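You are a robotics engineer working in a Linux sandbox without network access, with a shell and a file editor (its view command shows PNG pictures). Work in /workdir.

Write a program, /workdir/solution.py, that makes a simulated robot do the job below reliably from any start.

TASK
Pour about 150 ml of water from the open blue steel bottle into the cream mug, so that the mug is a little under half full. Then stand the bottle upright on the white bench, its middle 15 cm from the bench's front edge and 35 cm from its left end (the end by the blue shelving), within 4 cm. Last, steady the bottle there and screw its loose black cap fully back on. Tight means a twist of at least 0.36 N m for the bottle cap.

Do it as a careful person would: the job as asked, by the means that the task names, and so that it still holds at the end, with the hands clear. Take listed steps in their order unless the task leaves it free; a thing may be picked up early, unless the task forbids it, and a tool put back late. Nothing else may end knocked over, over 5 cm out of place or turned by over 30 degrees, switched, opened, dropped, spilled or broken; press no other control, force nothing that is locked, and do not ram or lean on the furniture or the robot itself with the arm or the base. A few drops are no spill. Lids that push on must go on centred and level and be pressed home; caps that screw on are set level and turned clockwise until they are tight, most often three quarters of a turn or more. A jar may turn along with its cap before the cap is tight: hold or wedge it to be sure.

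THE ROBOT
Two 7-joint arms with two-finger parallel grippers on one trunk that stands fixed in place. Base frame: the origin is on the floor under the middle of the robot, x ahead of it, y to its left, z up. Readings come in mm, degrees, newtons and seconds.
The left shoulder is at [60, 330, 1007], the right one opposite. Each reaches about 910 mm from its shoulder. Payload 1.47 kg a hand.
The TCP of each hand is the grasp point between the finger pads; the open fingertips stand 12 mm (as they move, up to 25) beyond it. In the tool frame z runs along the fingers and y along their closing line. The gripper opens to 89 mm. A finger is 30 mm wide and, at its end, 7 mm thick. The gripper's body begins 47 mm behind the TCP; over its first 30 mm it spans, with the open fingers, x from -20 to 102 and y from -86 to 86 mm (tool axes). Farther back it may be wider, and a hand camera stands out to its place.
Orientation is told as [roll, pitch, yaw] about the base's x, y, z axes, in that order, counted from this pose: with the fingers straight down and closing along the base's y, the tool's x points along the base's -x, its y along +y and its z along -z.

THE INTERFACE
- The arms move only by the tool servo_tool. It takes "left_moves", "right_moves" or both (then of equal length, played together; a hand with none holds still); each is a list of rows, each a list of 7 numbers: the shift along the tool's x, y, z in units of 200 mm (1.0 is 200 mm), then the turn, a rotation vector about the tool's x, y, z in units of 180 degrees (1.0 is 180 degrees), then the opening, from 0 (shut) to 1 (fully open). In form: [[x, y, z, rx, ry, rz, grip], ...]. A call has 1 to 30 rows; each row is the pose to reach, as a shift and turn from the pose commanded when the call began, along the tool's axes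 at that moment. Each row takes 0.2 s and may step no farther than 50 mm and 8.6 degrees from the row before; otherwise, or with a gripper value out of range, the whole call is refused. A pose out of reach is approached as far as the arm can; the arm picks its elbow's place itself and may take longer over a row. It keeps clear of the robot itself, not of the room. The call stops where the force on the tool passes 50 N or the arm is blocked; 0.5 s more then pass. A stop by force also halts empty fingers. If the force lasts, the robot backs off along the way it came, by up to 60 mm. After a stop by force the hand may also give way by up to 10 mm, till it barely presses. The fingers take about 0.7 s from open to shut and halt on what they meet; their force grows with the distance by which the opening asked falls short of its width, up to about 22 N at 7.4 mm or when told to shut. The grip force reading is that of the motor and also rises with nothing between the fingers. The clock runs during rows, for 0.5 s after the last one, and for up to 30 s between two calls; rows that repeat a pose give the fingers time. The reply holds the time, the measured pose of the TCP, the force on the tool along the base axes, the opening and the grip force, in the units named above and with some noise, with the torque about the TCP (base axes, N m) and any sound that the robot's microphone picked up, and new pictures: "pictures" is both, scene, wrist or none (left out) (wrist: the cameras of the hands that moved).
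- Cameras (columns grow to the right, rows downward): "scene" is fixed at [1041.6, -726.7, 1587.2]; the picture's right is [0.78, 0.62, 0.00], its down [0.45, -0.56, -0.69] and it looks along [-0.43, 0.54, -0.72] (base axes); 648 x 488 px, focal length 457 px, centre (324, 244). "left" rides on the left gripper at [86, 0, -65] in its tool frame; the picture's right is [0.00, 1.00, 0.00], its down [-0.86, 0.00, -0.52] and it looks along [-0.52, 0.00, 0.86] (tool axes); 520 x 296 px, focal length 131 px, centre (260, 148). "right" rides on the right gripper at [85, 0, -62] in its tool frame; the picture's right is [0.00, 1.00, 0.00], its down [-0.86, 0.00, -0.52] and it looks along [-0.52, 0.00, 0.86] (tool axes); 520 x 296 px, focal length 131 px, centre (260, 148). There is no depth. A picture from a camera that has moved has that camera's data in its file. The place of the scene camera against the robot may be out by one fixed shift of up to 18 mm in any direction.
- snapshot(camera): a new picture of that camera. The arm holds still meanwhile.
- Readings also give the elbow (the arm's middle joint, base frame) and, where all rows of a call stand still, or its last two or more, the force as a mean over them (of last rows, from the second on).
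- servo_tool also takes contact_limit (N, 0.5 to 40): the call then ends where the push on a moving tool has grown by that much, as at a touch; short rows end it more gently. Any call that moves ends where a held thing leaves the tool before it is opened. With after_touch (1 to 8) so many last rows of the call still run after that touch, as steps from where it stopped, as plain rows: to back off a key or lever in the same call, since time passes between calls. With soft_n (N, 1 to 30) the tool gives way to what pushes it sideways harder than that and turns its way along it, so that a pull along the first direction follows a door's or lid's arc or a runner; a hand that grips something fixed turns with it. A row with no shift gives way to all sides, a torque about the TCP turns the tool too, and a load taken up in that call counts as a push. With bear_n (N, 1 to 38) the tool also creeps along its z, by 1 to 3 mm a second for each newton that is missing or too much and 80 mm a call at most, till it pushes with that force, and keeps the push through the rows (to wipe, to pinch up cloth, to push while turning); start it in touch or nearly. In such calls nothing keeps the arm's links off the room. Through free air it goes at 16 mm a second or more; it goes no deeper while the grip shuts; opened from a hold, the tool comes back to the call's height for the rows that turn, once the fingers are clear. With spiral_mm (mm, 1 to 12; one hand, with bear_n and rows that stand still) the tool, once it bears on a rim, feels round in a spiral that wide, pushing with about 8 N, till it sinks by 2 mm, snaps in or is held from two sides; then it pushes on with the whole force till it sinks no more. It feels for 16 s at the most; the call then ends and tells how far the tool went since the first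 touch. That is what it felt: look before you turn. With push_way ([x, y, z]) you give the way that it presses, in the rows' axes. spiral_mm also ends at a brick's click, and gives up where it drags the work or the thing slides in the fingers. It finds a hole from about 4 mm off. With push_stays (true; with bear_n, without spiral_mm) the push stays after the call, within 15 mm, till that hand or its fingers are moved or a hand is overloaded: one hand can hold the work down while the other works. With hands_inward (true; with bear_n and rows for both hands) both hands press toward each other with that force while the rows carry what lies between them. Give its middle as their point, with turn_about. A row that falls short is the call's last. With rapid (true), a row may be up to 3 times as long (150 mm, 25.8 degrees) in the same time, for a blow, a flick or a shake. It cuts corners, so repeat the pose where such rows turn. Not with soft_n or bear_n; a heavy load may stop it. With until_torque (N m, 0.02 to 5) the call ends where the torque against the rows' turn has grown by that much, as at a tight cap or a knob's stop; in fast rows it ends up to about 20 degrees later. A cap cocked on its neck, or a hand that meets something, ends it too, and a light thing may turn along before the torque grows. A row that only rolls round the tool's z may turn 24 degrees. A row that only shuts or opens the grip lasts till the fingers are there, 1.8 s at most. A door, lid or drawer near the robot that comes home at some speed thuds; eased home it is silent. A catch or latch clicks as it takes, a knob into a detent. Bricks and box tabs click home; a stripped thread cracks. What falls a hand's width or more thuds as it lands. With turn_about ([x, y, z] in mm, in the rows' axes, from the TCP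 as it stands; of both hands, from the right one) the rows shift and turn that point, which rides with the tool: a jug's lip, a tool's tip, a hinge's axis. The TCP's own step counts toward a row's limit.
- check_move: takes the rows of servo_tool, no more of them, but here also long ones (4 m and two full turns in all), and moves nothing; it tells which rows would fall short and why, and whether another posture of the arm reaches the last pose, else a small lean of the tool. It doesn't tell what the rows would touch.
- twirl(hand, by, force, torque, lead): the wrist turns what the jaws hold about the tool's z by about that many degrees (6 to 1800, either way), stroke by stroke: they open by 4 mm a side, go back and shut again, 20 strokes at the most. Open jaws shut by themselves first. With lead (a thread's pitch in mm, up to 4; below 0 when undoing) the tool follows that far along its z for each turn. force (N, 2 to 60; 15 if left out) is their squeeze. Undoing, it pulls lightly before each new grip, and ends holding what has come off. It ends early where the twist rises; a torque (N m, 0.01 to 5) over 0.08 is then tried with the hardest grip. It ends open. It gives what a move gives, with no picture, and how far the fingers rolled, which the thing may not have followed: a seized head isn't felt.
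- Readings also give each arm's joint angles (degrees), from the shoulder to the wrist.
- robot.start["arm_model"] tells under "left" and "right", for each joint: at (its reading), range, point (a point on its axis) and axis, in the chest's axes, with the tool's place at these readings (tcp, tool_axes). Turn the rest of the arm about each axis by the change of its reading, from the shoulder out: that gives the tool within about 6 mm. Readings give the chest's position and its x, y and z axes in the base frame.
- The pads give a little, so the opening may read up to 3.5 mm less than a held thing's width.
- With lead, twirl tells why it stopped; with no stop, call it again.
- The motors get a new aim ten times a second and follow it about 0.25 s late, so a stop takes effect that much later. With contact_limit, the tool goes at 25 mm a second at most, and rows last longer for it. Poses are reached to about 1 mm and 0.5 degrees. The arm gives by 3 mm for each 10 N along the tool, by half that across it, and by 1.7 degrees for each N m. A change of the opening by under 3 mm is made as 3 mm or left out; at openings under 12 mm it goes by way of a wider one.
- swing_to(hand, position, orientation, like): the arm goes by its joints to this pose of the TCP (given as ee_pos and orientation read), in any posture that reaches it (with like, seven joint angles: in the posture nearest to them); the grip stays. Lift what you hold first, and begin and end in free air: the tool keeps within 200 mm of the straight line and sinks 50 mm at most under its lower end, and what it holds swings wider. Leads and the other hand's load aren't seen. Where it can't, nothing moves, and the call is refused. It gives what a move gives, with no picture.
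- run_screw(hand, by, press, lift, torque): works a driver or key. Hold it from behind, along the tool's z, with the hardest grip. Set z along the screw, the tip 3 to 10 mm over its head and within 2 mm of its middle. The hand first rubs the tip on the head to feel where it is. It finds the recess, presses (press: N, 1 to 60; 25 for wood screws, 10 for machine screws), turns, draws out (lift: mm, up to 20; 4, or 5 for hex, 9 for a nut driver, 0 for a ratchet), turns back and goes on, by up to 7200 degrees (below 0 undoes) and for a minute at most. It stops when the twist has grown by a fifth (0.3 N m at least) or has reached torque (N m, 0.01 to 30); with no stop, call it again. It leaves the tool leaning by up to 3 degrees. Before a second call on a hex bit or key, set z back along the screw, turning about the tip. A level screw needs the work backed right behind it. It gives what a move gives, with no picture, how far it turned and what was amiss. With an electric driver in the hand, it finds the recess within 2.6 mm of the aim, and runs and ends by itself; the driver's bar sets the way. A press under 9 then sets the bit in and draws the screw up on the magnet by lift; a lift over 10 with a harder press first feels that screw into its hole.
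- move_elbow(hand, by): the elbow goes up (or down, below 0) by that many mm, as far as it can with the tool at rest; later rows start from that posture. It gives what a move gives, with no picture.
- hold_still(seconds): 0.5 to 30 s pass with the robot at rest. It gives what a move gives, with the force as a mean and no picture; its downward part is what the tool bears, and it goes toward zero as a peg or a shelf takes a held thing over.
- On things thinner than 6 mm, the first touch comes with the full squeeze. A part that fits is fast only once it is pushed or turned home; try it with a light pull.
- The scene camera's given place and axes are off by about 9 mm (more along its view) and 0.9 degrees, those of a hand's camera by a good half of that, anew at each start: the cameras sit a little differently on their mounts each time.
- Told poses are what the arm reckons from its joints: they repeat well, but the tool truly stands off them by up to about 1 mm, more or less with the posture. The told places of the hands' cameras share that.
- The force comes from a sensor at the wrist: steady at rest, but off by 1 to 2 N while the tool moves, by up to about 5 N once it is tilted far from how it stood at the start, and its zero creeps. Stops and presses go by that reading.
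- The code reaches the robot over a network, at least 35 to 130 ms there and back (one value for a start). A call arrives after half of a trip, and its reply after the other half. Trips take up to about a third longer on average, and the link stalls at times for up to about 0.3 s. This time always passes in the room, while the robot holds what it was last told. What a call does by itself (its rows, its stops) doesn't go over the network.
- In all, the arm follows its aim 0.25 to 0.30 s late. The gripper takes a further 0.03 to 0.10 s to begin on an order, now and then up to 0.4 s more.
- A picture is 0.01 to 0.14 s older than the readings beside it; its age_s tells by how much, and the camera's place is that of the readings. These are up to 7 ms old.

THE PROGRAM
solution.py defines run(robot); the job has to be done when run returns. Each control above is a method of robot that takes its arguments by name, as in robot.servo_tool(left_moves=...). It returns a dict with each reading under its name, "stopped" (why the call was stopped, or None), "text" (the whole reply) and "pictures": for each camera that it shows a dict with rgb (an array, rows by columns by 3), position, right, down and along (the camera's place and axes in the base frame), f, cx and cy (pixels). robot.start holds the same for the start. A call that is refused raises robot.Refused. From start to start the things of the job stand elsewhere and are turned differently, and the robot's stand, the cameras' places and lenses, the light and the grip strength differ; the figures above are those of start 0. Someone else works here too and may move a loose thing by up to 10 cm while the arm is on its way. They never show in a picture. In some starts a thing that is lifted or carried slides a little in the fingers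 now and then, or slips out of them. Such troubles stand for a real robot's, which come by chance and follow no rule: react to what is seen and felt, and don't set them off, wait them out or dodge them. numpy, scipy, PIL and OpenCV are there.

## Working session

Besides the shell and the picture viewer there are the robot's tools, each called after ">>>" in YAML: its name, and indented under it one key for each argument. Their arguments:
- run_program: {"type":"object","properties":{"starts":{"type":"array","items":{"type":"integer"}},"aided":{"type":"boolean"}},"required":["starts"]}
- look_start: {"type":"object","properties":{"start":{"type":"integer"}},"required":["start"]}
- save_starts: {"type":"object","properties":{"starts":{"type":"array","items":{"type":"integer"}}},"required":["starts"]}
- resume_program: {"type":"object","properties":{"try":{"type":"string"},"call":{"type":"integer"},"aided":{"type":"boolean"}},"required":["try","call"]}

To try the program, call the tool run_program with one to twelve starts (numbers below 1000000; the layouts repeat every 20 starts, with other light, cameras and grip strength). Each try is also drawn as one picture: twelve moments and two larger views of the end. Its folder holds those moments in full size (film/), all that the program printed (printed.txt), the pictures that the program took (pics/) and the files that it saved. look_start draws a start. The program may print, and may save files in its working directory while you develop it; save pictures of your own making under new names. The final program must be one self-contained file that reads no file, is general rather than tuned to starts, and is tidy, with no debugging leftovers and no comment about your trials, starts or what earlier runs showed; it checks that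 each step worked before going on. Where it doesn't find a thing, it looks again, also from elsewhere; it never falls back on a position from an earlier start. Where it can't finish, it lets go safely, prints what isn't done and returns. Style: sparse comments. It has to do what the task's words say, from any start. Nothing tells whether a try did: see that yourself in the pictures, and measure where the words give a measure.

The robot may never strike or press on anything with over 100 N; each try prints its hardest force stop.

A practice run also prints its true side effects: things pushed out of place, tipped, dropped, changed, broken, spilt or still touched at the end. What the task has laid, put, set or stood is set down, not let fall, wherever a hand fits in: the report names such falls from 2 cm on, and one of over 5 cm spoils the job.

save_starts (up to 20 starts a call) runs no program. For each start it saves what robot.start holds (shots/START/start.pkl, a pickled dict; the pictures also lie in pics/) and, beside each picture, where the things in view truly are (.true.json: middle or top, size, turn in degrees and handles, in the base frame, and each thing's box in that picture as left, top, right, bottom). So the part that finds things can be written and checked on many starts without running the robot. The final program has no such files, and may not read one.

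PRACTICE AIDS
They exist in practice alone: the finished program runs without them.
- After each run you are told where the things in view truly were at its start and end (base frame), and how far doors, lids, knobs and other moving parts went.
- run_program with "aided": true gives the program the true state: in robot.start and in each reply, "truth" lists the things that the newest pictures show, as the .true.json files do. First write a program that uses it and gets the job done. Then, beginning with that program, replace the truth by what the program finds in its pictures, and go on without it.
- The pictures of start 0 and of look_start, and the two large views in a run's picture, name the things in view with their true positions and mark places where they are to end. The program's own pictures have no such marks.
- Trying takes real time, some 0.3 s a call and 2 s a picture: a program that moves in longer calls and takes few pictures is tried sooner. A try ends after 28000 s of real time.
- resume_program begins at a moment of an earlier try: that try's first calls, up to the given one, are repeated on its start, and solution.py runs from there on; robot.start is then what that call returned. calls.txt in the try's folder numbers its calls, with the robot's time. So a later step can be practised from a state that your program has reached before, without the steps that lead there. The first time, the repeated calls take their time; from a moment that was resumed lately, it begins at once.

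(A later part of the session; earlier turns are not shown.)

```bash
cd /workdir; cat src/e_see.py
```

```text
# ---------------------------------------------------------------- pictures

def ramp(x, zero, one):
    return np.clip((x - zero) / (one - zero), 0, 1)


class Camera:
    """A camera's colour cast, and how it truly sits against its told place: a shift and a turn in its own axes."""
    DOUBT = np.array([4.0, 4.0, 9.0, 0.5, 0.5, 0.5])

    def __init__(self, free_rows):
        self.mount, self.free_rows, self.calibrated, self.casts = np.zeros(6), free_rows, False, []

    def balance(self, rgb):
        """The picture with the bench, its commonest bright colour, as 1 in all channels."""
        pixels = rgb[::3, ::3].reshape(-1, 3)
        clean = pixels[pixels.max(axis=1) < 250] + 1
        pale = np.log(clean[clean.min(axis=1) >= 0.6 * np.percentile(clean.min(axis=1), 95)])
        pale -= pale.mean(axis=1, keepdims=True)
        tint = np.median(pale, axis=0)
        for width in (0.06, 0.04, 0.03):
            tint = np.average(pale, axis=0, weights=1 / (1 + np.sum((pale - tint) ** 2, axis=1) / width ** 2) ** 3)
        self.casts.append(np.exp(tint))
        cast = np.median(self.casts, axis=0)
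        rgb = np.minimum(rgb / cast, 255 / cast.max())
        return (rgb / np.percentile(rgb.min(axis=2), 92)).astype(np.float32)

    def calibrate(self, views):
        """From pictures of an open hand's camera, taken at several places."""
        self.calibrated = self.match_features(views) > 80
        for view in views:
            view.aim()
        self.match_fingers([view.uncovered() for view in views])
        for view in views:
            view.aim()

    def match_features(self, views):
        """Find the mount at which the rays to the same feature meet; returns for how many they do."""
        pairs = []
        for (a, rays_a, keys_a), (b, rays_b, keys_b) in itertools.combinations([(v, *v.features()) for v in views], 2):
            if min(len(keys_a), len(keys_b)) < 10 or np.linalg.norm(a.eye - b.eye) < 30:
                continue
            cost = 1 - keys_a @ keys_b.T
            best, two = cost.argmin(axis=1), np.partition(cost, 1, axis=1)
            good = (cost.argmin(axis=0)[best] == np.arange(len(best))) & (two[:, 0] < 0.7 * two[:, 1])
            pairs.append((a, rays_a[good], b, rays_b[best[good]]))

        def misses(mount):
            out = [np.zeros(0)]
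            for a, rays_a, b, rays_b in pairs:
                (eye_a, A), (eye_b, B) = a.pose(mount), b.pose(mount)
                base = unit(eye_b - eye_a)
                line_a, line_b = np.cross(base, rays_b @ B.T) @ A, np.cross(rays_a @ A.T, base) @ B
                size = np.sqrt(np.sum(line_a[:, :2] ** 2 + line_b[:, :2] ** 2, axis=1))
                out.append(np.sum(rays_a * line_a, axis=1) / size * a.f)
            return np.concatenate(out)

        near = np.abs(misses(self.mount)) < 8
        for scale in (5, 1.2):
            self.mount = least_squares(lambda m: np.r_[misses(m)[near] / 0.35, m / self.DOUBT], self.mount,
                                       loss="cauchy", f_scale=scale).x
        return int(np.sum(np.abs(misses(self.mount)) < 1))

    def match_fingers(self, views):
        """Shift the mount so that the open fingers' edges show where they are."""
        x, y, z = 15.7, FULL_GAP / 2 - 0.1, 10.0
        lines = np.array([((1.4 - x, y, -27), (1.4 - x, y, z - 5), -Y), ((-10, y, z), (12, y, z), -Y),
                          ((x, y + 2.5, z), (x, y + 5.5, z), UP), ((x, y + 7, z - 3), (x, y + 7, -5), Y)])
        starts, ends, outward = np.concatenate([lines, lines * (1, -1, 1)]).repeat(10, axis=0).swapaxes(0, 1)
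        points = starts + (ends - starts) * np.tile(np.linspace(0, 1, 10), 8)[:, None]
        p, R = views[0].tool
        normals = unit(np.cross(ends - starts, points - (views[0].eye - p) @ R))
        normals *= np.sign(np.sum(normals * outward, axis=1))[:, None]

        def model(shift, view):
            place, axes = view.tool
            return (points + shift) @ axes.T + place, normals @ axes.T, np.linalg.norm(ends - starts, axis=1) / 5, normals

        fit = Fit("finger", views, model, (3, 3, 3), (6, 3, 2))
        note("fingers", fit.x, round(100 * fit.support), self.mount)
        if fit.support > 0.25:
            self.mount[:3] -= R @ fit.x @ views[0].told[1]


class View:
    """One picture: its geometry, how much each pixel looks like each thing, and where the room is hidden."""

    def __init__(self, picture, camera, robot_balls, tool=None):
        self.camera, self.robot_balls, self.tool, self.f = camera, robot_balls, tool, picture["f"]
        self.centre = np.array([picture["cx"], picture["cy"]]) - 0.5
        self.told = (np.array(picture["position"], float),
                     np.column_stack([picture["right"], picture["down"], picture["along"]]))
        self.raw = np.asarray(picture["rgb"], np.uint8)
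        self.rgb = camera.balance(cv2.GaussianBlur(self.raw.astype(np.float32), (0, 0), 0.7))
        red, green, blue = np.moveaxis(np.log(self.rgb + 0.04), 2, 0)
        light, warm = self.light, self.warm = (red + green + blue) / 3, red - blue
        fresh, grey = green - (red + blue) / 2, ramp(np.abs(warm), 0.16, 0.08)
        self.likeness = {
            "bench": grey * ramp(light, -0.85, -0.55),
            "cap": grey * ramp(light, -0.55, -0.85),
            "finger": ramp(light, -0.7, -1.1),
            "bottle": np.maximum(ramp(warm, -0.12, -0.3), ramp(light, -2.2, -2.6) * ramp(warm, 0.0, -0.15)),
            "mug": ramp(warm, 0.05, 0.14) * ramp(warm, 0.5, 0.38) * ramp(light, -1.5, -1.1) * ramp(fresh, 0.0, 0.03),
        }
        self.contrast = {"bench": light, "cap": -light, "finger": -light, "bottle": -0.6 * red - warm, "mug": 3 * warm}
        self.aim()

    def shade(self, name):
        """A linear mix of the colours that drops at the thing's edge."""
        mixes = {"bench": (1, 1, 1), "bottle": (-1, 0, 0.3), "mug": (0.5, 0.5, -1)}
        return self.rgb @ np.float32(mixes.get(name, (-1, -1, -1)))

    def pose(self, mount):
        eye, axes = self.told
        return eye + axes @ mount[:3], axes @ rotvec(np.radians(mount[3:]))

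    def aim(self):
        """Take over the camera's mount, and work out the depth at which each pixel meets the robot."""
        self.eye, self.axes = self.pose(self.camera.mount)
        self.cover = self.uncovered().behind(self.robot_balls).cover
        self.cover[int(self.camera.free_rows * len(self.cover)):] = 0

    def uncovered(self):
        view = copy.copy(self)
        view.cover = np.full(self.raw.shape[:2], 1e4, np.float32)
        return view

    def behind(self, balls):
        """This view without what the balls hide."""
        view = copy.copy(self)
        rays = self.rays(np.mgrid[:self.raw.shape[1], :self.raw.shape[0]].T).astype(np.float32)
        lengths = np.linalg.norm(rays, axis=2)
        view.cover = self.cover.copy()
        for centre, radius in zip((balls[:, :3] - self.eye) @ self.axes, balls[:, 3]):
            if centre[2] > -radius and centre @ centre > (radius + 8) ** 2:
                along = rays @ centre.astype(np.float32) / lengths
                hit = along > math.sqrt(centre @ centre - radius ** 2)
                view.cover[hit] = np.minimum(view.cover[hit], (along[hit] - radius) / lengths[hit])
        return view

    def rays(self, pixels):
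        flat = (pixels - self.centre) / self.f
        return np.concatenate([flat, np.ones_like(flat[..., :1])], axis=-1)

    def project(self, points):
        local = (points - self.eye) @ self.axes
        return local[..., :2] / np.maximum(local[..., 2:], 1.0) * self.f + self.centre, local[..., 2]

    @staticmethod
    def sample(layer, pixels):
        flat = np.clip(pixels, -9, 9999).astype(np.float32).reshape(-1, pixels.shape[-2], 2)
        parts = [cv2.remap(layer, flat[i:i + 30000], None, cv2.INTER_LINEAR) for i in range(0, len(flat), 30000)]
        return np.concatenate(parts).reshape(pixels.shape[:-1])

    def shows(self, pixels, depth):
        inside = np.all((pixels > 1) & (pixels < np.array(self.raw.shape[1::-1]) - 2), axis=-1)
        return inside & (depth > 10) & (self.sample(self.cover, pixels) > depth)

    def features(self):
        """Rays and descriptors of features, found in the picture as it would look from straight above."""
        size, mm = 640, 1.8
        ahead = self.eye + self.axes[:, 2] * (self.eye[2] - BENCH_Z) / max(-self.axes[2, 2], 0.7)
        corner = at_height(ahead, BENCH_Z) - (size * mm / 2, size * mm / 2, 0)

        def on_bench(at):
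            return corner + mm * (at[..., :1] * Y + at[..., 1:] * X)

        pixels, depth = self.project(on_bench(np.mgrid[:size, :size].T))
        grey = cv2.remap(cv2.cvtColor(self.raw, cv2.COLOR_RGB2GRAY), pixels.astype(np.float32), None, cv2.INTER_CUBIC)
        mask = cv2.erode(self.shows(pixels, depth).astype(np.uint8), np.ones((13, 13)))
        sift = cv2.SIFT_create(1500, contrastThreshold=0.02, enable_precise_upscale=True)
        points, keys = sift.detectAndCompute(grey, mask)
        if keys is None:
            return np.zeros((0, 3)), np.zeros((0, 128))
        rays = self.rays(self.project(on_bench(np.array([point.pt for point in points])))[0])
        return rays, np.sqrt(keys / keys.sum(axis=1, keepdims=True))


# ---------------------------------------------------------------- finding things

class Shape:
    """A round thing, by the heights and radii of its profile."""

    def __init__(self, name, profile, least_score, least_support):
        self.name, self.least_score, self.least_support = name, least_score, least_support
        self.z, self.r = np.array(profile, float).T
        self.slope = np.diff(self.r) / np.diff(self.z)
        self.convex = np.r_[True, np.diff(self.slope) < 0, True]

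    def balls(self, foot, frame=np.eye(3)):
        z = np.arange(min(self.r[0] / 2, self.z[-1] / 2), self.z[-1], 22.0)
        return np.c_[foot + z[:, None] * frame[:, 2], np.interp(z, self.z, self.r) + 3]

    def outline(self, eye, count):
        """Points of the outline seen from eye, in the thing's frame; their outward normals; the mm each stands for."""
        away, height = np.hypot(eye[..., :1], eye[..., 1:2]) + 1e-6, eye[..., 2:]
        seen = np.arccos(np.clip((self.r[:-1] + self.slope * (height - self.z[:-1])) / away, -1, 1))
        seen = np.concatenate([np.pi * (height < 0), seen, np.pi * (height > self.z[-1])], axis=-1)
        angle, z, r = np.repeat(seen, 2, axis=-1)[..., 1:-1], np.repeat(self.z, 2), np.repeat(self.r, 2)
        length = np.hypot(np.diff(z), np.diff(r)) + np.abs(np.diff(angle)) * r[1:]
        length[..., ::2] *= self.convex
        length[..., 1::2] *= np.sin(seen[..., 1:-1]) > 1e-3
        shares = (np.arange(count) + 0.5) / count

        def spread(corners):
            values = corners[..., :-1, None] + np.diff(corners)[..., None] * shares
            return np.tile(values.reshape(values.shape[:-2] + (-1,)), 2)

        angle, z, r = spread(angle), spread(z), spread(r)
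        around = np.arctan2(eye[..., 1:2], eye[..., :1]) + angle * np.repeat((1, -1), len(z) // 2)
        radial = np.stack([np.cos(around), np.sin(around), np.zeros_like(around)], axis=-1)
        rise = -(away * np.cos(angle) - r) * np.where(height > z, 1, -1)
        normals = unit(np.abs(height - z)[..., None] * radial + (rise[..., None] + 1e-9) * UP)
        return r[:, None] * radial + z[:, None] * UP, normals, np.tile(np.repeat(length, count, axis=-1), 2) / count

    def match(self, views, feet, frame=np.eye(3), margin=7.0):
        """For each place, how well the pictures show the thing's colour just inside its outline and not outside."""
        total, weight = np.zeros((2, len(feet)))
        for view in views:
            points, normals, length = self.outline((view.eye - feet) @ frame, 3)
            points, normals = points @ frame.T + feet[:, None], normals @ frame.T
            (inner, depth), (outer, _) = view.project(points - margin * normals), view.project(points + margin * normals)
            share = length / (length.sum(axis=1, keepdims=True) + 1) * view.shows(inner, depth) * view.shows(outer, depth)
            share *= ramp(np.linalg.norm(outer - inner, axis=-1), 0.5, 3.0)
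            layer = view.likeness[self.name]
            total += np.sum(share * (view.sample(layer, inner) - view.sample(layer, outer)), axis=1)
            weight += share.sum(axis=1)
        return total / (weight + 0.25)


def edges(view, name, points, normals, reach):
    """Search the picture along each normal for the thing's edge: its offset in mm, its clarity and the mm per pixel."""
    pixels, depth = view.project(points)
    step = view.project(points + normals)[0] - pixels
    mm = 1 / (np.linalg.norm(step, axis=1) + 1e-6)
    span = float(np.clip(np.median(reach / mm), 2.5, 25))
    offsets = np.arange(-math.ceil(span) - 2.5, math.ceil(span) + 2.6, 0.5)
    line = pixels[:, None] + offsets[:, None] * (step * mm[:, None])[:, None]
    shade, like = view.sample(view.shade(name), line), view.sample(view.likeness[name], line)
    drop = (shade[:, :-2] - shade[:, 2:])[:, 4:-4].clip(0)
    contrast = view.sample(view.contrast[name], line)
    score = (contrast[:, 3:-7] - contrast[:, 7:-3]).clip(0) * like[:, :-10] * (1 - 0.6 * like[:, 10:])
    offsets = offsets[5:-5]
    best = np.argmax(score * np.exp(-0.5 * (offsets / span) ** 2), axis=1)
    found = offsets[best]
    for _ in range(3):
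        window = np.exp(-0.5 * (offsets - found[:, None]) ** 2) * (drop ** 2 + 1e-9)
        found = window @ offsets / window.sum(axis=1)
    visible = view.shows(line[:, 3], depth) & view.shows(line[:, -4], depth) & view.shows(pixels[:, None], depth[:, None])[:, 0]
    clarity = ramp(score[np.arange(len(best)), best], 0.08, 0.3)
    return found * mm, clarity, mm, visible


class Fit:
    """Moves a model till its edges lie on those in the pictures.

    model(x, view) gives points, normals, lengths and each point's motion along its normal with x.
    """

    def __init__(self, name, views, model, doubt, reaches):
        self.x, doubt = np.zeros(len(doubt)), np.array(doubt, float)
        for reach in reaches:
            rows = []
            for view in views:
                points, normals, length, slopes = model(self.x, view)
                offset, clarity, mm, visible = edges(view, name, points, normals, reach)
                rows.append(np.c_[offset, clarity, mm, length, slopes][visible])
                whole = length.sum()
            rows = np.vstack(rows)
            (offset, clarity, mm, length), slopes = rows[:, :4].T, rows[:, 4:]
            step = np.zeros_like(self.x)
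            for blur in np.linspace(reach / 2, 0, 6):
                miss = (offset - slopes @ step) / (0.6 * mm + 0.3 + blur)
                weight = clarity * np.minimum(length / mm / 6, 1) / (1 + miss ** 2) ** 2 / (0.5 * mm + 0.3) ** 2
                information = slopes.T * weight @ slopes + np.diag(doubt ** -2)
                step = np.linalg.solve(information, slopes.T * weight @ offset - self.x / doubt ** 2)
            self.x = self.x + step
        self.doubt = np.sqrt(np.diag(np.linalg.inv(information)))
        self.seen = length.sum() / whole
        self.support = float(length @ (clarity * (np.abs(miss) < 2)) / (length.sum() + 1e-6))


def fit_thing(shape, views, foot, frame, doubt, reaches, pivot=0.0):
    """The thing's foot and frame; doubt holds how far it may be shifted along, and turned about, the frame's axes."""
    def pose(x):
        axes = frame @ rotvec(np.radians([*x[3:], 0]))
        return foot + frame @ x[:3] + pivot * (frame - axes)[:, 2], axes

    def model(x, view):
        origin, axes = pose(x)
        points, normals, length = shape.outline((view.eye - origin) @ axes, 14)
        slopes = np.c_[normals, np.radians(np.cross(points - pivot * UP, normals)[:, :2])]
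        keep = length > 0.02
        return points[keep] @ axes.T + origin, normals[keep] @ axes.T, length[keep], slopes[keep]

    fit = Fit(shape.name, views, model, doubt, reaches)
    fit.foot, fit.frame = pose(fit.x)
    return fit


SHAPES = {shape.name: shape for shape in (
    Shape("bottle", ((0, 36.5), (155, 37.5), (190.5, 19.6), (BOTTLE_H, 19.6)), 0.27, 0.45),
    Shape("mug", ((0, MUG_R), (MUG_H, MUG_R)), 0.3, 0.1),
    Shape("cap", ((0, 22.2), (CAP_H, 22.2)), 0.42, 0.75))}


def find_bench(views):
    """The bench's front left corner and heading, from where its white top ends."""
    cell, cells = 10.0, 300
    plane = at_height(np.insert((np.mgrid[:cells, :cells].T - cells / 2) * cell, 2, 0, axis=2), BENCH_Z)
    total, weight = np.zeros((2, cells, cells), np.float32)
    for view in views:
        pixels, depth = view.project(plane)
        share = view.shows(pixels, depth) * (400 / np.linalg.norm(plane - view.eye, axis=2)) ** 3
        total += share * (view.sample(view.likeness["bench"], pixels) - 0.5)
        weight += share
    white = total / (weight + 0.05)

    def whiteness(bench, u, v):
        return View.sample(white, bench.point(u[:, None], v[None])[..., :2] / cell + cells / 2)

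    def rise(profile):
        steps = np.convolve(profile, np.repeat((1.0, -1.0), 6), "valid")
        return steps.max(), steps.argmax() + 5.5

    out, along = np.arange(100.0, 1000.0, cell), np.arange(-1200.0, 1200.0, cell)
    fronts = [(*rise(whiteness(Bench(np.zeros(3), yaw), out, along).sum(axis=1)), yaw) for yaw in range(-90, 91)]
    _, front, yaw = max(fronts)
    front, square = out[0] + cell * front, Bench(np.zeros(3), float(yaw))
    _, end = rise(whiteness(square, front + np.arange(20.0, 300.0, cell), along).sum(axis=0))
    corner = square.point(front, along[0] + cell * end)

    def placed(x):
        return Bench(corner + x[0] * square.u + x[1] * square.v, yaw + x[2])

    def model(x, view):
        bench = placed(x)
        u, v = np.r_[np.zeros(90), np.arange(20.0, 470.0, 10.0)], np.r_[np.arange(20.0, 920.0, 10.0), np.zeros(45)]
        normals = -np.where((u == 0)[:, None], bench.u, bench.v)
        turned = np.radians(np.cross(bench.point(u, v) - bench.corner, normals)[:, 2])
        return bench.point(u, v), normals, np.full(len(u), 10.0), np.c_[normals @ square.u, normals @ square.v, turned]

    fit = Fit("bench", views, model, (30, 30, 3), (25, 12, 8))
    return placed(fit.x), fit


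def find_thing(shape, views, bench, near=None):
    """The best place for a thing on the bench's front strip, or near its last place, where less evidence will do."""
    def expected(feet):
        return 0.0 if near is None else ramp(np.linalg.norm(feet - near, axis=-1), 20, 10)

    if near is None:
        feet = bench.point(*np.meshgrid(np.arange(10.0, 390.0, 10.0), np.arange(10.0, 1250.0, 10.0))).reshape(-1, 3)
    else:
        feet = near + np.insert(np.mgrid[-140:141:7, -140:141:7].T.reshape(-1, 2), 2, 0, axis=1)
        feet = feet[(np.min(bench.coords(feet), axis=0) > 0) | (expected(feet) > 0)]
    scores = shape.match(views, feet) + 0.15 * expected(feet)
    fit = fit_thing(shape, views, feet[scores.argmax()], np.eye(3), (15, 15, 0.5, 0.05, 0.05), (12, 6, 4))
    fit.score = float(shape.match(views, fit.foot[None], margin=5.0)[0])
    evidence, lenience = min(fit.score / shape.least_score, fit.support / shape.least_support), expected(fit.foot)
    fit.found = evidence > 1 - 0.5 * lenience and fit.seen > 0.5 - 0.4 * lenience
    return fit


def held_bottle(view):
    """The bottle's foot in the tool frame and its lean in degrees, from the dark ring on its neck and its outline."""
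    p, R = view.tool
    frame, heights = R @ Hold.FRAME, np.arange(70.0, 200.0, 0.5)

    def warmth(radius, z):
        points = radius * heading(np.linspace(-45, 45, 9)) + (z - heights)[:, None, None] * UP
        return view.sample(view.warm, view.project(points @ frame.T + p)[0]).mean(axis=1)

    scores = warmth(23, 194) - np.maximum(warmth(19.6, 200.5), warmth(23.5, 185.5))
    height = heights[scores.argmax()]
    fit = fit_thing(SHAPES["bottle"], [view], p - height * frame[:, 2], frame, (3, 0.7, 2, 0.7, 1.5), (4, 3, 2, 1.5), height)
    grip = (fit.foot + height * fit.frame[:, 2] - p) @ R
    fit.found = scores.max() > 0.15 and fit.support > 0.3
    fit.score, fit.grip_foot, fit.lean = scores.max(), grip * (1, 0, 1) - height * X, np.hypot(*fit.x[3:])
    return fit


def held_cap(view, foot, doubt):
    """The cap's lower middle in the tool frame, near where it was thought to be."""
    p, R = view.tool
    fit = fit_thing(SHAPES["cap"], [view], p + R @ foot, R @ np.diag([1, -1, -1]), (*doubt, 0.3, 1), (6, 3, 2))
    note("   held cap", (fit.foot - p) @ R, round(100 * fit.support))
    return (fit.foot - p) @ R if fit.support > 0.5 else foot


def find_neck(view, foot):
    """The middle of the bottle's mouth, in a picture from close above."""
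    fit = fit_thing(SHAPES["bottle"], [view], foot, np.eye(3), (5, 5, 0.3, 0.4, 0.4), (6, 4, 3, 2, 1.5), 92)
    note("   neck", fit.x, round(100 * fit.support), round(100 * fit.seen))
    if fit.support < 0.3:
        raise Setback("the bottle's neck is not in sight")
    return fit.foot + BOTTLE_H * fit.frame[:, 2]


def water_in_mug(view, foot):
    """The volume under the line where the mug's far wall turns from cream to grey, or None if no line shows."""
    z = np.arange(5.0, MUG_H + 15, 0.25)
    wall = foot + MUG_INNER_R * heading(bearing(foot - view.eye) + np.linspace(-35, 35, 29)) + z[:, None, None] * UP
    pixels, depth = view.project(wall)
    shown = minimum_filter1d(view.shows(pixels, depth), 25, axis=0)

    def step(layer, low, high):
        rise = gaussian_filter1d(view.sample(layer, pixels), 5, axis=0, order=1) * shown
        rise[(z < low) | (z > high)] = 0
        return z[rise.argmax(axis=0)], rise.max(axis=0)

    (line, line_rise), (rim, rim_rise) = step(view.warm, 14, MUG_H - 12), step(view.light, MUG_H - 8, MUG_H + 8)
    eye = view.eye[2] - BENCH_Z
    levels = (eye - (eye - line) * (eye - MUG_H) / (eye - rim))[np.minimum(line_rise, rim_rise) > 0.003]
    note("   water", len(levels), np.percentile(levels, (0, 25, 50, 75, 100)) if len(levels) else None, np.median(line_rise) * 100, np.median(rim_rise) * 100)
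    if len(levels) < 6 or np.ptp(np.percentile(levels, (25, 75))) > 2:
        return None
    return (np.median(levels) - MUG_FLOOR) * np.pi * MUG_INNER_R ** 2 / 1000


class Sight:
    """Where the bench is and where the things stand on it, kept up from the cameras."""

    def __init__(self, link, arms):
        self.link, self.arms = link, dict(zip(HANDS, arms))
        self.cameras = {"left": Camera(0.84), "right": Camera(0.84), "scene": Camera(1.0)}
        self.bench, self.places = None, {}

    def look(self, camera):
        picture = self.link.call("snapshot", camera=camera)["pictures"][camera]
        balls, arm = np.vstack([arm.balls() for arm in self.arms.values()]), self.arms.get(camera)
        return View(picture, self.cameras[camera], balls, arm and (arm.p, arm.R))

    def find(self, name, views, near=None):
        for other, place in self.places.items():
            if other != name:
                views = [view.behind(SHAPES[other].balls(place)) for view in views]
        fit = find_thing(SHAPES[name], views, self.bench, near)
        note("   find", name, len(views), fit.foot, round(100 * fit.score), round(100 * fit.support), round(100 * fit.seen), fit.found)
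        return fit

    def take_in(self, views, names):
        """Find the bench and the things afresh; returns the names of what is missing."""
        for hand in HANDS:
            camera = self.cameras[hand]
            own = [view for view in views if view.camera is camera]
            if not camera.calibrated and len(own) > 2:
                camera.calibrate(own)
        if not all(self.cameras[hand].calibrated for hand in HANDS):
            return ["bench"]
        bench, fit = find_bench(views)
        note("bench", bench.corner, bench.yaw, round(100 * fit.support), fit.doubt)
        if fit.support < 0.6 or fit.doubt[:2].max() > 4:
            return ["bench"]
        self.bench, self.places = bench, {}
        for name in names:
            fit = self.find(name, views)
            if fit.found:
                self.places[name] = at_height(fit.foot, BENCH_Z)
        return [name for name in names if name not in self.places]

    def follow(self, name, view, within):
        """Bring a thing's place up to date; it must be in sight and not have moved far."""
        fit = self.find(name, [view], self.places[name])
        if not fit.found:
            raise Setback(f"the {name} is not in sight")
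        shift, self.places[name] = apart(fit.foot, self.places[name]), at_height(fit.foot, BENCH_Z)
        if shift > within:
            self.cameras["scene"].calibrated = False
            raise Moved(f"the {name} has moved")

    def watch(self):
        """Check on the mug and the cap with the fixed camera, whose first sight of them calibrates it."""
        view = self.look("scene")
        fits = {name: self.find(name, [view], self.places[name]) for name in ("mug", "cap") if name in self.places}
        shifts = {name: at_height(fit.foot - self.places[name], 0) for name, fit in fits.items()
                  if fit.found and fit.score > 0.5 and fit.seen > 0.6}
        if not view.camera.calibrated:
            if shifts and np.ptp(list(shifts.values()), axis=0).max() < 25:
                view.camera.mount[:3] -= np.mean(list(shifts.values()), axis=0) @ view.axes
                view.camera.calibrated = True
            return
        for name, shift in shifts.items():
            if np.linalg.norm(shift) > 20:
                self.places[name] = self.places[name] + shift
                raise Moved(f"the {name} has moved")
```

```bash
cd /workdir; sed -n 1,330p src/f_job.py
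```

```text
# ---------------------------------------------------------------- the ways of the job

POUR_HOLD, STEADY_HOLD = Hold((-118, 0, 0)), Hold((-92, 0, 0))
STAND_OFF = 85.0
CAP_GRIP_Z, CAP_OPENING = 26.5, 0.75            # the TCP over the cap's lower edge; the fingers round the cap
OPEN_HAND = hand_balls(FULL_GAP)
CAP_HAND = np.vstack([hand_balls(CAP_OPENING * FULL_GAP), np.c_[ring(CAP_R - 8, 17, 6), np.full(6, 9.0)]])


class Ways:
    """Plans for one arm, among the things as they stand. With alone, the other arm is taken to be out of the way."""

    def __init__(self, sight, arm, other, alone=False):
        self.arm, self.other, self.bench, self.places = arm, other, sight.bench, sight.places
        self.balls = other.balls()[:1] if alone else other.balls()

    def room(self, *without):
        posts = [post for name, p in self.places.items() if name not in without for post in posts_of(name, p)]
        return Room(self.bench, posts, self.balls)

    def home(self):
        routes = self.arm.routes().branch(yaw=range(0, 360, 45))
        return routes.enter(self.arm.home, tool_axes(routes["yaw"]), self.room(), OPEN_HAND)

    def tour(self, out):
        """Poses for pictures from several sides and heights, out along a heading from the shoulder."""
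        centre = at_height(self.arm.shoulder + 470 * heading(out), HOVER_Z)
        stops = [((-20, 0, 60), 110, 100), ((30, 60, 0), 140, 125), ((30, -50, 50), 180, 135),
                 ((-10, -60, -10), 215, 105), ((20, 50, 20), 250, 115)]
        routes, room, poses = self.arm.routes(), self.room(), []
        for shift, yaw, dip in stops:
            pose = centre + turn(UP, out) @ shift, tool_axes(out + yaw, dip)
            with contextlib.suppress(Setback):
                if poses:
                    routes = routes.best().move("stop", *pose, room, OPEN_HAND, 4)
                else:
                    routes = routes.enter(*pose, room, OPEN_HAND)
                poses.append(pose)
        return routes, poses

    def to_bottle(self, hold):
        bottle, room = self.places["bottle"], self.room()
        routes = self.arm.routes().branch(grasp=bearing(bottle - self.arm.shoulder) + np.arange(-120, 121, 15))
        p, R = hold.upright(bottle, routes["grasp"])
        routes = routes.enter(at_height(p - STAND_OFF * R[..., 2], HOVER_Z), R, room, OPEN_HAND)
        p, R = routes.pose("entry")
        routes = routes.move("before", at_height(p, BENCH_Z - hold.foot[0]), R, room, OPEN_HAND, 5)
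        return routes.move("grasp", *hold.upright(bottle, routes["grasp"]), self.room("bottle"), OPEN_HAND, 2).best(60)

    def carry(self, routes, name, place, yaw, hold, steps):
        """The bottle up to one of two heights and across at that height, if possible low and over the bench."""
        room = self.room("bottle")
        routes.notes.update({name + " to": np.broadcast_to(place, (len(routes.q), 3)), name + " yaw": yaw})
        routes = routes.branch(height=(CARRY_LOW, CARRY_HIGH))
        inside = np.min(self.bench.coords(routes[name + " to"]), axis=0)
        routes.cost += 0.4 * (routes["height"] > CARRY_LOW) + 0.5 * ramp(inside, 45, 10)
        p, R, _, _ = routes.kin.forward(routes.q)
        foot = at_height(p + R @ hold.foot, BENCH_Z + routes["height"])
        routes = routes.move(name + " lift", *hold.upright(foot, bearing(R[..., 2])), room, hold.balls, 1)
        foot = at_height(routes[name + " to"], BENCH_Z + routes["height"])
        return routes.move(name, *hold.upright(foot, routes[name + " yaw"]), room, hold.balls, steps)

    def to_mug(self, routes, hold):
        room, mug = self.room("bottle"), self.places["mug"]
        routes = routes.branch(side=(-1, 1), swivel=np.arange(-90, 91, 22.5))
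        routes.notes["yaw"] = bearing(routes.kin.forward(routes.q)[1][..., 2]) + routes["swivel"]
        _, places, axes = (np.array(both) for both in zip(hold.pouring(-1), hold.pouring(1)))

        def pose(routes, roll):
            side, about = (routes["side"] > 0).astype(int), turn(UP, routes["yaw"])
            return mug + apply(about, places[side, roll]), about @ axes[side, roll]

        p, R = pose(routes, 0)
        routes = self.carry(routes, "beside", p + R @ hold.foot, routes["yaw"], hold, 7).best(400)
        routes = routes.move("ready", *pose(routes, 0), room, hold.balls, 1)
        routes.notes["upright"] = routes.q
        routes = routes.follow([pose(routes, roll) for roll in range(10, 101, 10)], room, hold.balls).best(40)
        routes.q = routes["upright"]
        return routes

    def to_stand(self, routes, hold, place):
        room = self.room("bottle")
        routes = routes.branch(stand=bearing(place - self.arm.shoulder) + np.arange(-90, 91, 15))
        routes = self.carry(routes, "over", place, routes["stand"], hold, 9).best(80)
        routes = routes.move("down", *hold.upright(place, routes["stand"]), room, OPEN_HAND, 1)
        p, R = routes.pose("down")
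        routes = routes.move("away", p - STAND_OFF * R[..., 2], R, room, OPEN_HAND, 2)
        p, R = routes.pose("away")
        return routes.move("up", at_height(p, HOVER_Z), R, room, OPEN_HAND, 4)

    def to_cap(self, place):
        """Down to the cap's place, and up again."""
        room, routes = self.room("cap"), self.arm.routes().branch(yaw=np.arange(-180, 180, 20))
        entry = at_height(place + 0.25 * (self.arm.shoulder - place), HOVER_Z)
        routes = routes.enter(entry, tool_axes(routes["yaw"]), room, CAP_HAND)
        routes = routes.move("above", place + 265 * UP, tool_axes(routes["yaw"]), room, CAP_HAND, 3)
        routes.notes["aloft"] = routes.q
        routes = routes.move("cap", place + (CAP_GRIP_Z + 15) * UP, tool_axes(routes["yaw"]), room, CAP_HAND, 6)
        routes.q = routes["aloft"]
        return routes.best(40)

    def aside(self, routes):
        """To where the cap waits while the other hand comes in: over the bench, on this arm's side of the spot."""
        side = np.sign((self.arm.shoulder - self.other.shoulder) @ self.bench.v)
        routes = routes.branch(swivel=np.arange(-90, 91, 45), inside=(50, -60))
        routes.cost += 0.3 * (routes["inside"] < 0)
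        place = at_height(self.bench.point(routes["inside"], SPOT[1] + 240 * side), HOVER_Z)
        R = turn(UP, routes["swivel"]) @ routes.kin.forward(routes.q)[1]
        return routes.move("aside", place, R, self.room("cap"), CAP_HAND, 8).best(40)

    def to_neck(self, routes):
        neck = self.places["bottle"] + BOTTLE_H * UP
        routes = routes.branch(swivel=np.arange(-120, 121, 20))
        routes.notes["yaw"] = bearing(-routes.kin.forward(routes.q)[1][..., 0]) + routes["swivel"]
        R = tool_axes(routes["yaw"])
        routes = routes.move("look", neck - R @ (50, 0, CAP_GRIP_Z + 20), R, self.room("cap"), CAP_HAND, 8)
        R = tool_axes(routes["yaw"])
        routes = routes.move("neck", neck + (CAP_GRIP_Z - 10) * UP, R, self.room("cap", "bottle"), CAP_HAND, 2)
        routes.cost += 0.3 * shortfall(175 - np.abs(routes.q[:, 6]), 110, 0)
        return routes

    def to_steady(self, capping):
        """To a low grip on the bottle that leaves room for the other arm in its capping posture."""
        routes = self.to_bottle(STEADY_HOLD)
        routes.cost += routes.strain(routes.q, Room(self.bench, [], self.other.balls(capping.q[0])), OPEN_HAND)
        return routes


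# ---------------------------------------------------------------- pouring

class Pour:
    """Tips the held bottle over the mug and weighs out the water."""

    def __init__(self, arm, plan, weight):
        self.arm, self.side, self.about = arm, plan["side"], turn(UP, plan["yaw"])
        self.water = Water(weight, self.time)
        self.tilts = self.places = self.axes = None

    @property
    def time(self):
        return self.arm.link.last["time"] - 0.25

    @property
    def tilt(self):
        return math.degrees(math.acos(min(self.arm.R[2, 0], 1.0)))

    def aim(self, hold, mug):
        self.tilts, places, axes = hold.pouring(self.side)
        self.places, self.axes = mug + places @ self.about.T, self.about @ axes

    def pose(self, tilt):
        at = np.interp(tilt, self.tilts, np.arange(len(self.tilts)))
        i = min(int(at), len(self.tilts) - 2)
        return (self.places[i] + (at - i) * (self.places[i + 1] - self.places[i]),
                self.axes[i] @ turn(UP, self.side * (at - i)))

    def tip_to(self, tilt, pace=4.0):
        start = self.tilt
        steps = np.linspace(start, tilt, math.ceil(abs(tilt - start) / pace + 1e-6) + 1)[1:]
        try:
            self.arm.follow([self.pose(step) for step in steps])
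        finally:
            self.water.run(self.time - 0.2 * len(steps), start)
            self.water.run(self.time, start, self.tilt)
            self.water.moved()
            note("POUR move", self.time, start, self.tilt, len(steps))

    def weigh(self):
        load = self.arm.weigh()
        self.water.run(self.time, self.tilt)
        self.water.weighed(load, self.tilt)
        note("POUR weigh", self.time, self.tilt, load, self.water.poured)

    def weigh_at(self, tilts):
        for tilt in tilts:
            self.tip_to(tilt, 3.0)
            self.weigh()

    def stream(self, wanted):
        """Keep up a thin stream till what is missing will run out while the bottle tips back."""
        water, settled = self.water, True
        for _ in range(60):
            flow, missing = water.mean(water.flow(self.tilt)), wanted - water.poured
            if missing < 0.9 * flow + 1 or self.tilt > 112:
                return
            step = water.tilt_for(np.clip(missing / 2.5, 5, 14), 1) - self.tilt
            tip = step > 0.9 and (settled or flow < 2)
            if tip:
                self.tip_to(self.tilt + min(step, 3.5))
            settled = not tip
            self.weigh()

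    def measure_out(self, wanted, locate):
        """The bottle is weighed before and after at one tilt, where the sensor's offset is the same."""
        self.tip_to(40)
        self.aim(*locate())
        rest = max(self.water.tilt_for(0, 3) - 4, self.tilt)
        self.weigh_at(rest + np.array([-20, -10, 0]))
        self.aim(*locate())
        self.weigh_at(rest + np.array([-1, 0, -1]))
        for _ in range(3):
            self.stream(wanted)
            self.tip_to(rest - 1)
            self.weigh_at(rest + np.array([0, -1, 0, -1]))
            if wanted - self.water.poured < 10:
                break


# ---------------------------------------------------------------- the job

class Job:
    def __init__(self, robot):
        self.link = Link(robot)
        self.arms = [Arm(self.link, hand) for hand in HANDS]
        self.sight = Sight(self.link, self.arms)
        self.hold, self.weight, self.cap_foot = None, None, None
        self.poured, self.filled, self.capped, self.oriented = 0.0, False, False, False

    @property
    def places(self):
        return self.sight.places

    @property
    def spot(self):
        return self.sight.bench.point(*SPOT)

    @property
    def standing(self):
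        return "bottle" in self.places and apart(self.places["bottle"], self.spot) < 33

    def other(self, arm):
        return self.arms[arm is self.arms[0]]

    def holding(self, name):
        return next((arm for arm in self.arms if arm.holds == name), None)

    def ways(self, arm, alone=False):
        return Ways(self.sight, arm, self.other(arm), alone)

    def choose_arm(self, plan_of):
        """The arm with the cheaper plan, and that plan once the other arm is parked."""
        costs = {}
        for arm in self.arms:
            with contextlib.suppress(Setback):
                costs[arm] = plan_of(self.ways(arm, alone=True)).cost
        note("   costs", [(arm.hand, round(float(cost), 2)) for arm, cost in costs.items()])
        if not costs:
            raise Setback("neither arm has a safe way")
        arm = min(costs, key=costs.get)
        self.park(self.other(arm))
        return arm, plan_of(self.ways(arm))

    def free_place(self, name, near):
        """The nearest place on the bench's front strip where a thing stands clear; the cap also keeps off the spot."""
        feet = self.sight.bench.point(*np.meshgrid(np.arange(60, 191, 5), np.arange(80, 1100, 5))).reshape(-1, 3)
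        others = [pair for pair in self.places.items() if pair[0] != name] + [("bottle", self.spot)] * (name == "cap")
        for p, radius, _ in (post for pair in others for post in posts_of(*pair)):
            feet = feet[np.linalg.norm(feet - p, axis=1) > radius + (80 if name == "cap" else BOTTLE_R + 14)]
        return feet[np.linalg.norm(feet - near, axis=1).argmin()]

    # ---- empty hands

    def go(self, arm, plan):
        arm.swing(plan["posture"])
        arm.move(*plan.pose("entry"))

    def park(self, arm):
        if apart(arm.p, arm.home) > 20:
            self.go(arm, self.ways(arm).home().choice())

    def let_go(self, arm):
        """Open the fingers and draw them off the bottle, or back from the cap."""
        level = abs(arm.R[2, 2]) < 0.5
        arm.holds = None
        arm.grip(1.0 if level else CAP_OPENING)
        if level and "bottle" in self.places:
            ahead = (self.places["bottle"] - arm.p) @ arm.R[:, 2]
            arm.move(arm.p - np.clip(STAND_OFF - ahead, 0, STAND_OFF) * arm.R[:, 2], mm=15)

    def withdraw(self, arm):
        if arm.low:
            self.let_go(arm)
            arm.move(at_height(arm.p, HOVER_Z))

    def survey(self):
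        names, views = ["bottle", "mug"] + ["cap"] * (not self.capped), []
        for offset in (0, 30, -30):
            for arm in self.arms:
                self.park(self.other(arm))
                if arm.opening < 1:
                    arm.grip(1.0)
                views.append(self.sight.look(arm.hand))
                routes, poses = self.ways(arm).tour(arm.ahead + offset)
                note("tour", arm.hand, len(poses))
                if poses:
                    arm.swing(routes.choice()["posture"])
                for pose in poses:
                    arm.move(*pose, mm=38, deg=6.5)
                    views.append(self.sight.look(arm.hand))
            missing = self.sight.take_in(views, names)
            if not missing:
                break
        if missing not in ([], ["cap"]):
            raise Setback(f"the {missing[0]} was not found")
        self.oriented = True
        self.sight.watch()

    # ---- the bottle

    def grip_bottle(self, arm, plan, hold):
        """Come up to the bottle in steps, looking at each, and shut the fingers. Returns the empty hand's load."""
        arm.grip(1.0)
        self.go(arm, plan)
        self.sight.watch()
        loads = []
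        for above, back, within in ((150, STAND_OFF, 20), (75, STAND_OFF, 20), (0, STAND_OFF, 20),
                                    (0, 55, 20), (0, 28, 6), (0, 0, 6)):
            self.sight.follow("bottle", self.sight.look(arm.hand), within)
            p, R = hold.upright(self.places["bottle"], plan["grasp"])
            arm.ease(p + above * UP - back * R[:, 2], R)
            if not above:
                loads.append(arm.weigh())
        arm.grip(0.0)
        if not self.feels(arm, BOTTLE_R):
            raise Setback("the fingers missed the bottle")
        return np.mean(loads)

    @staticmethod
```

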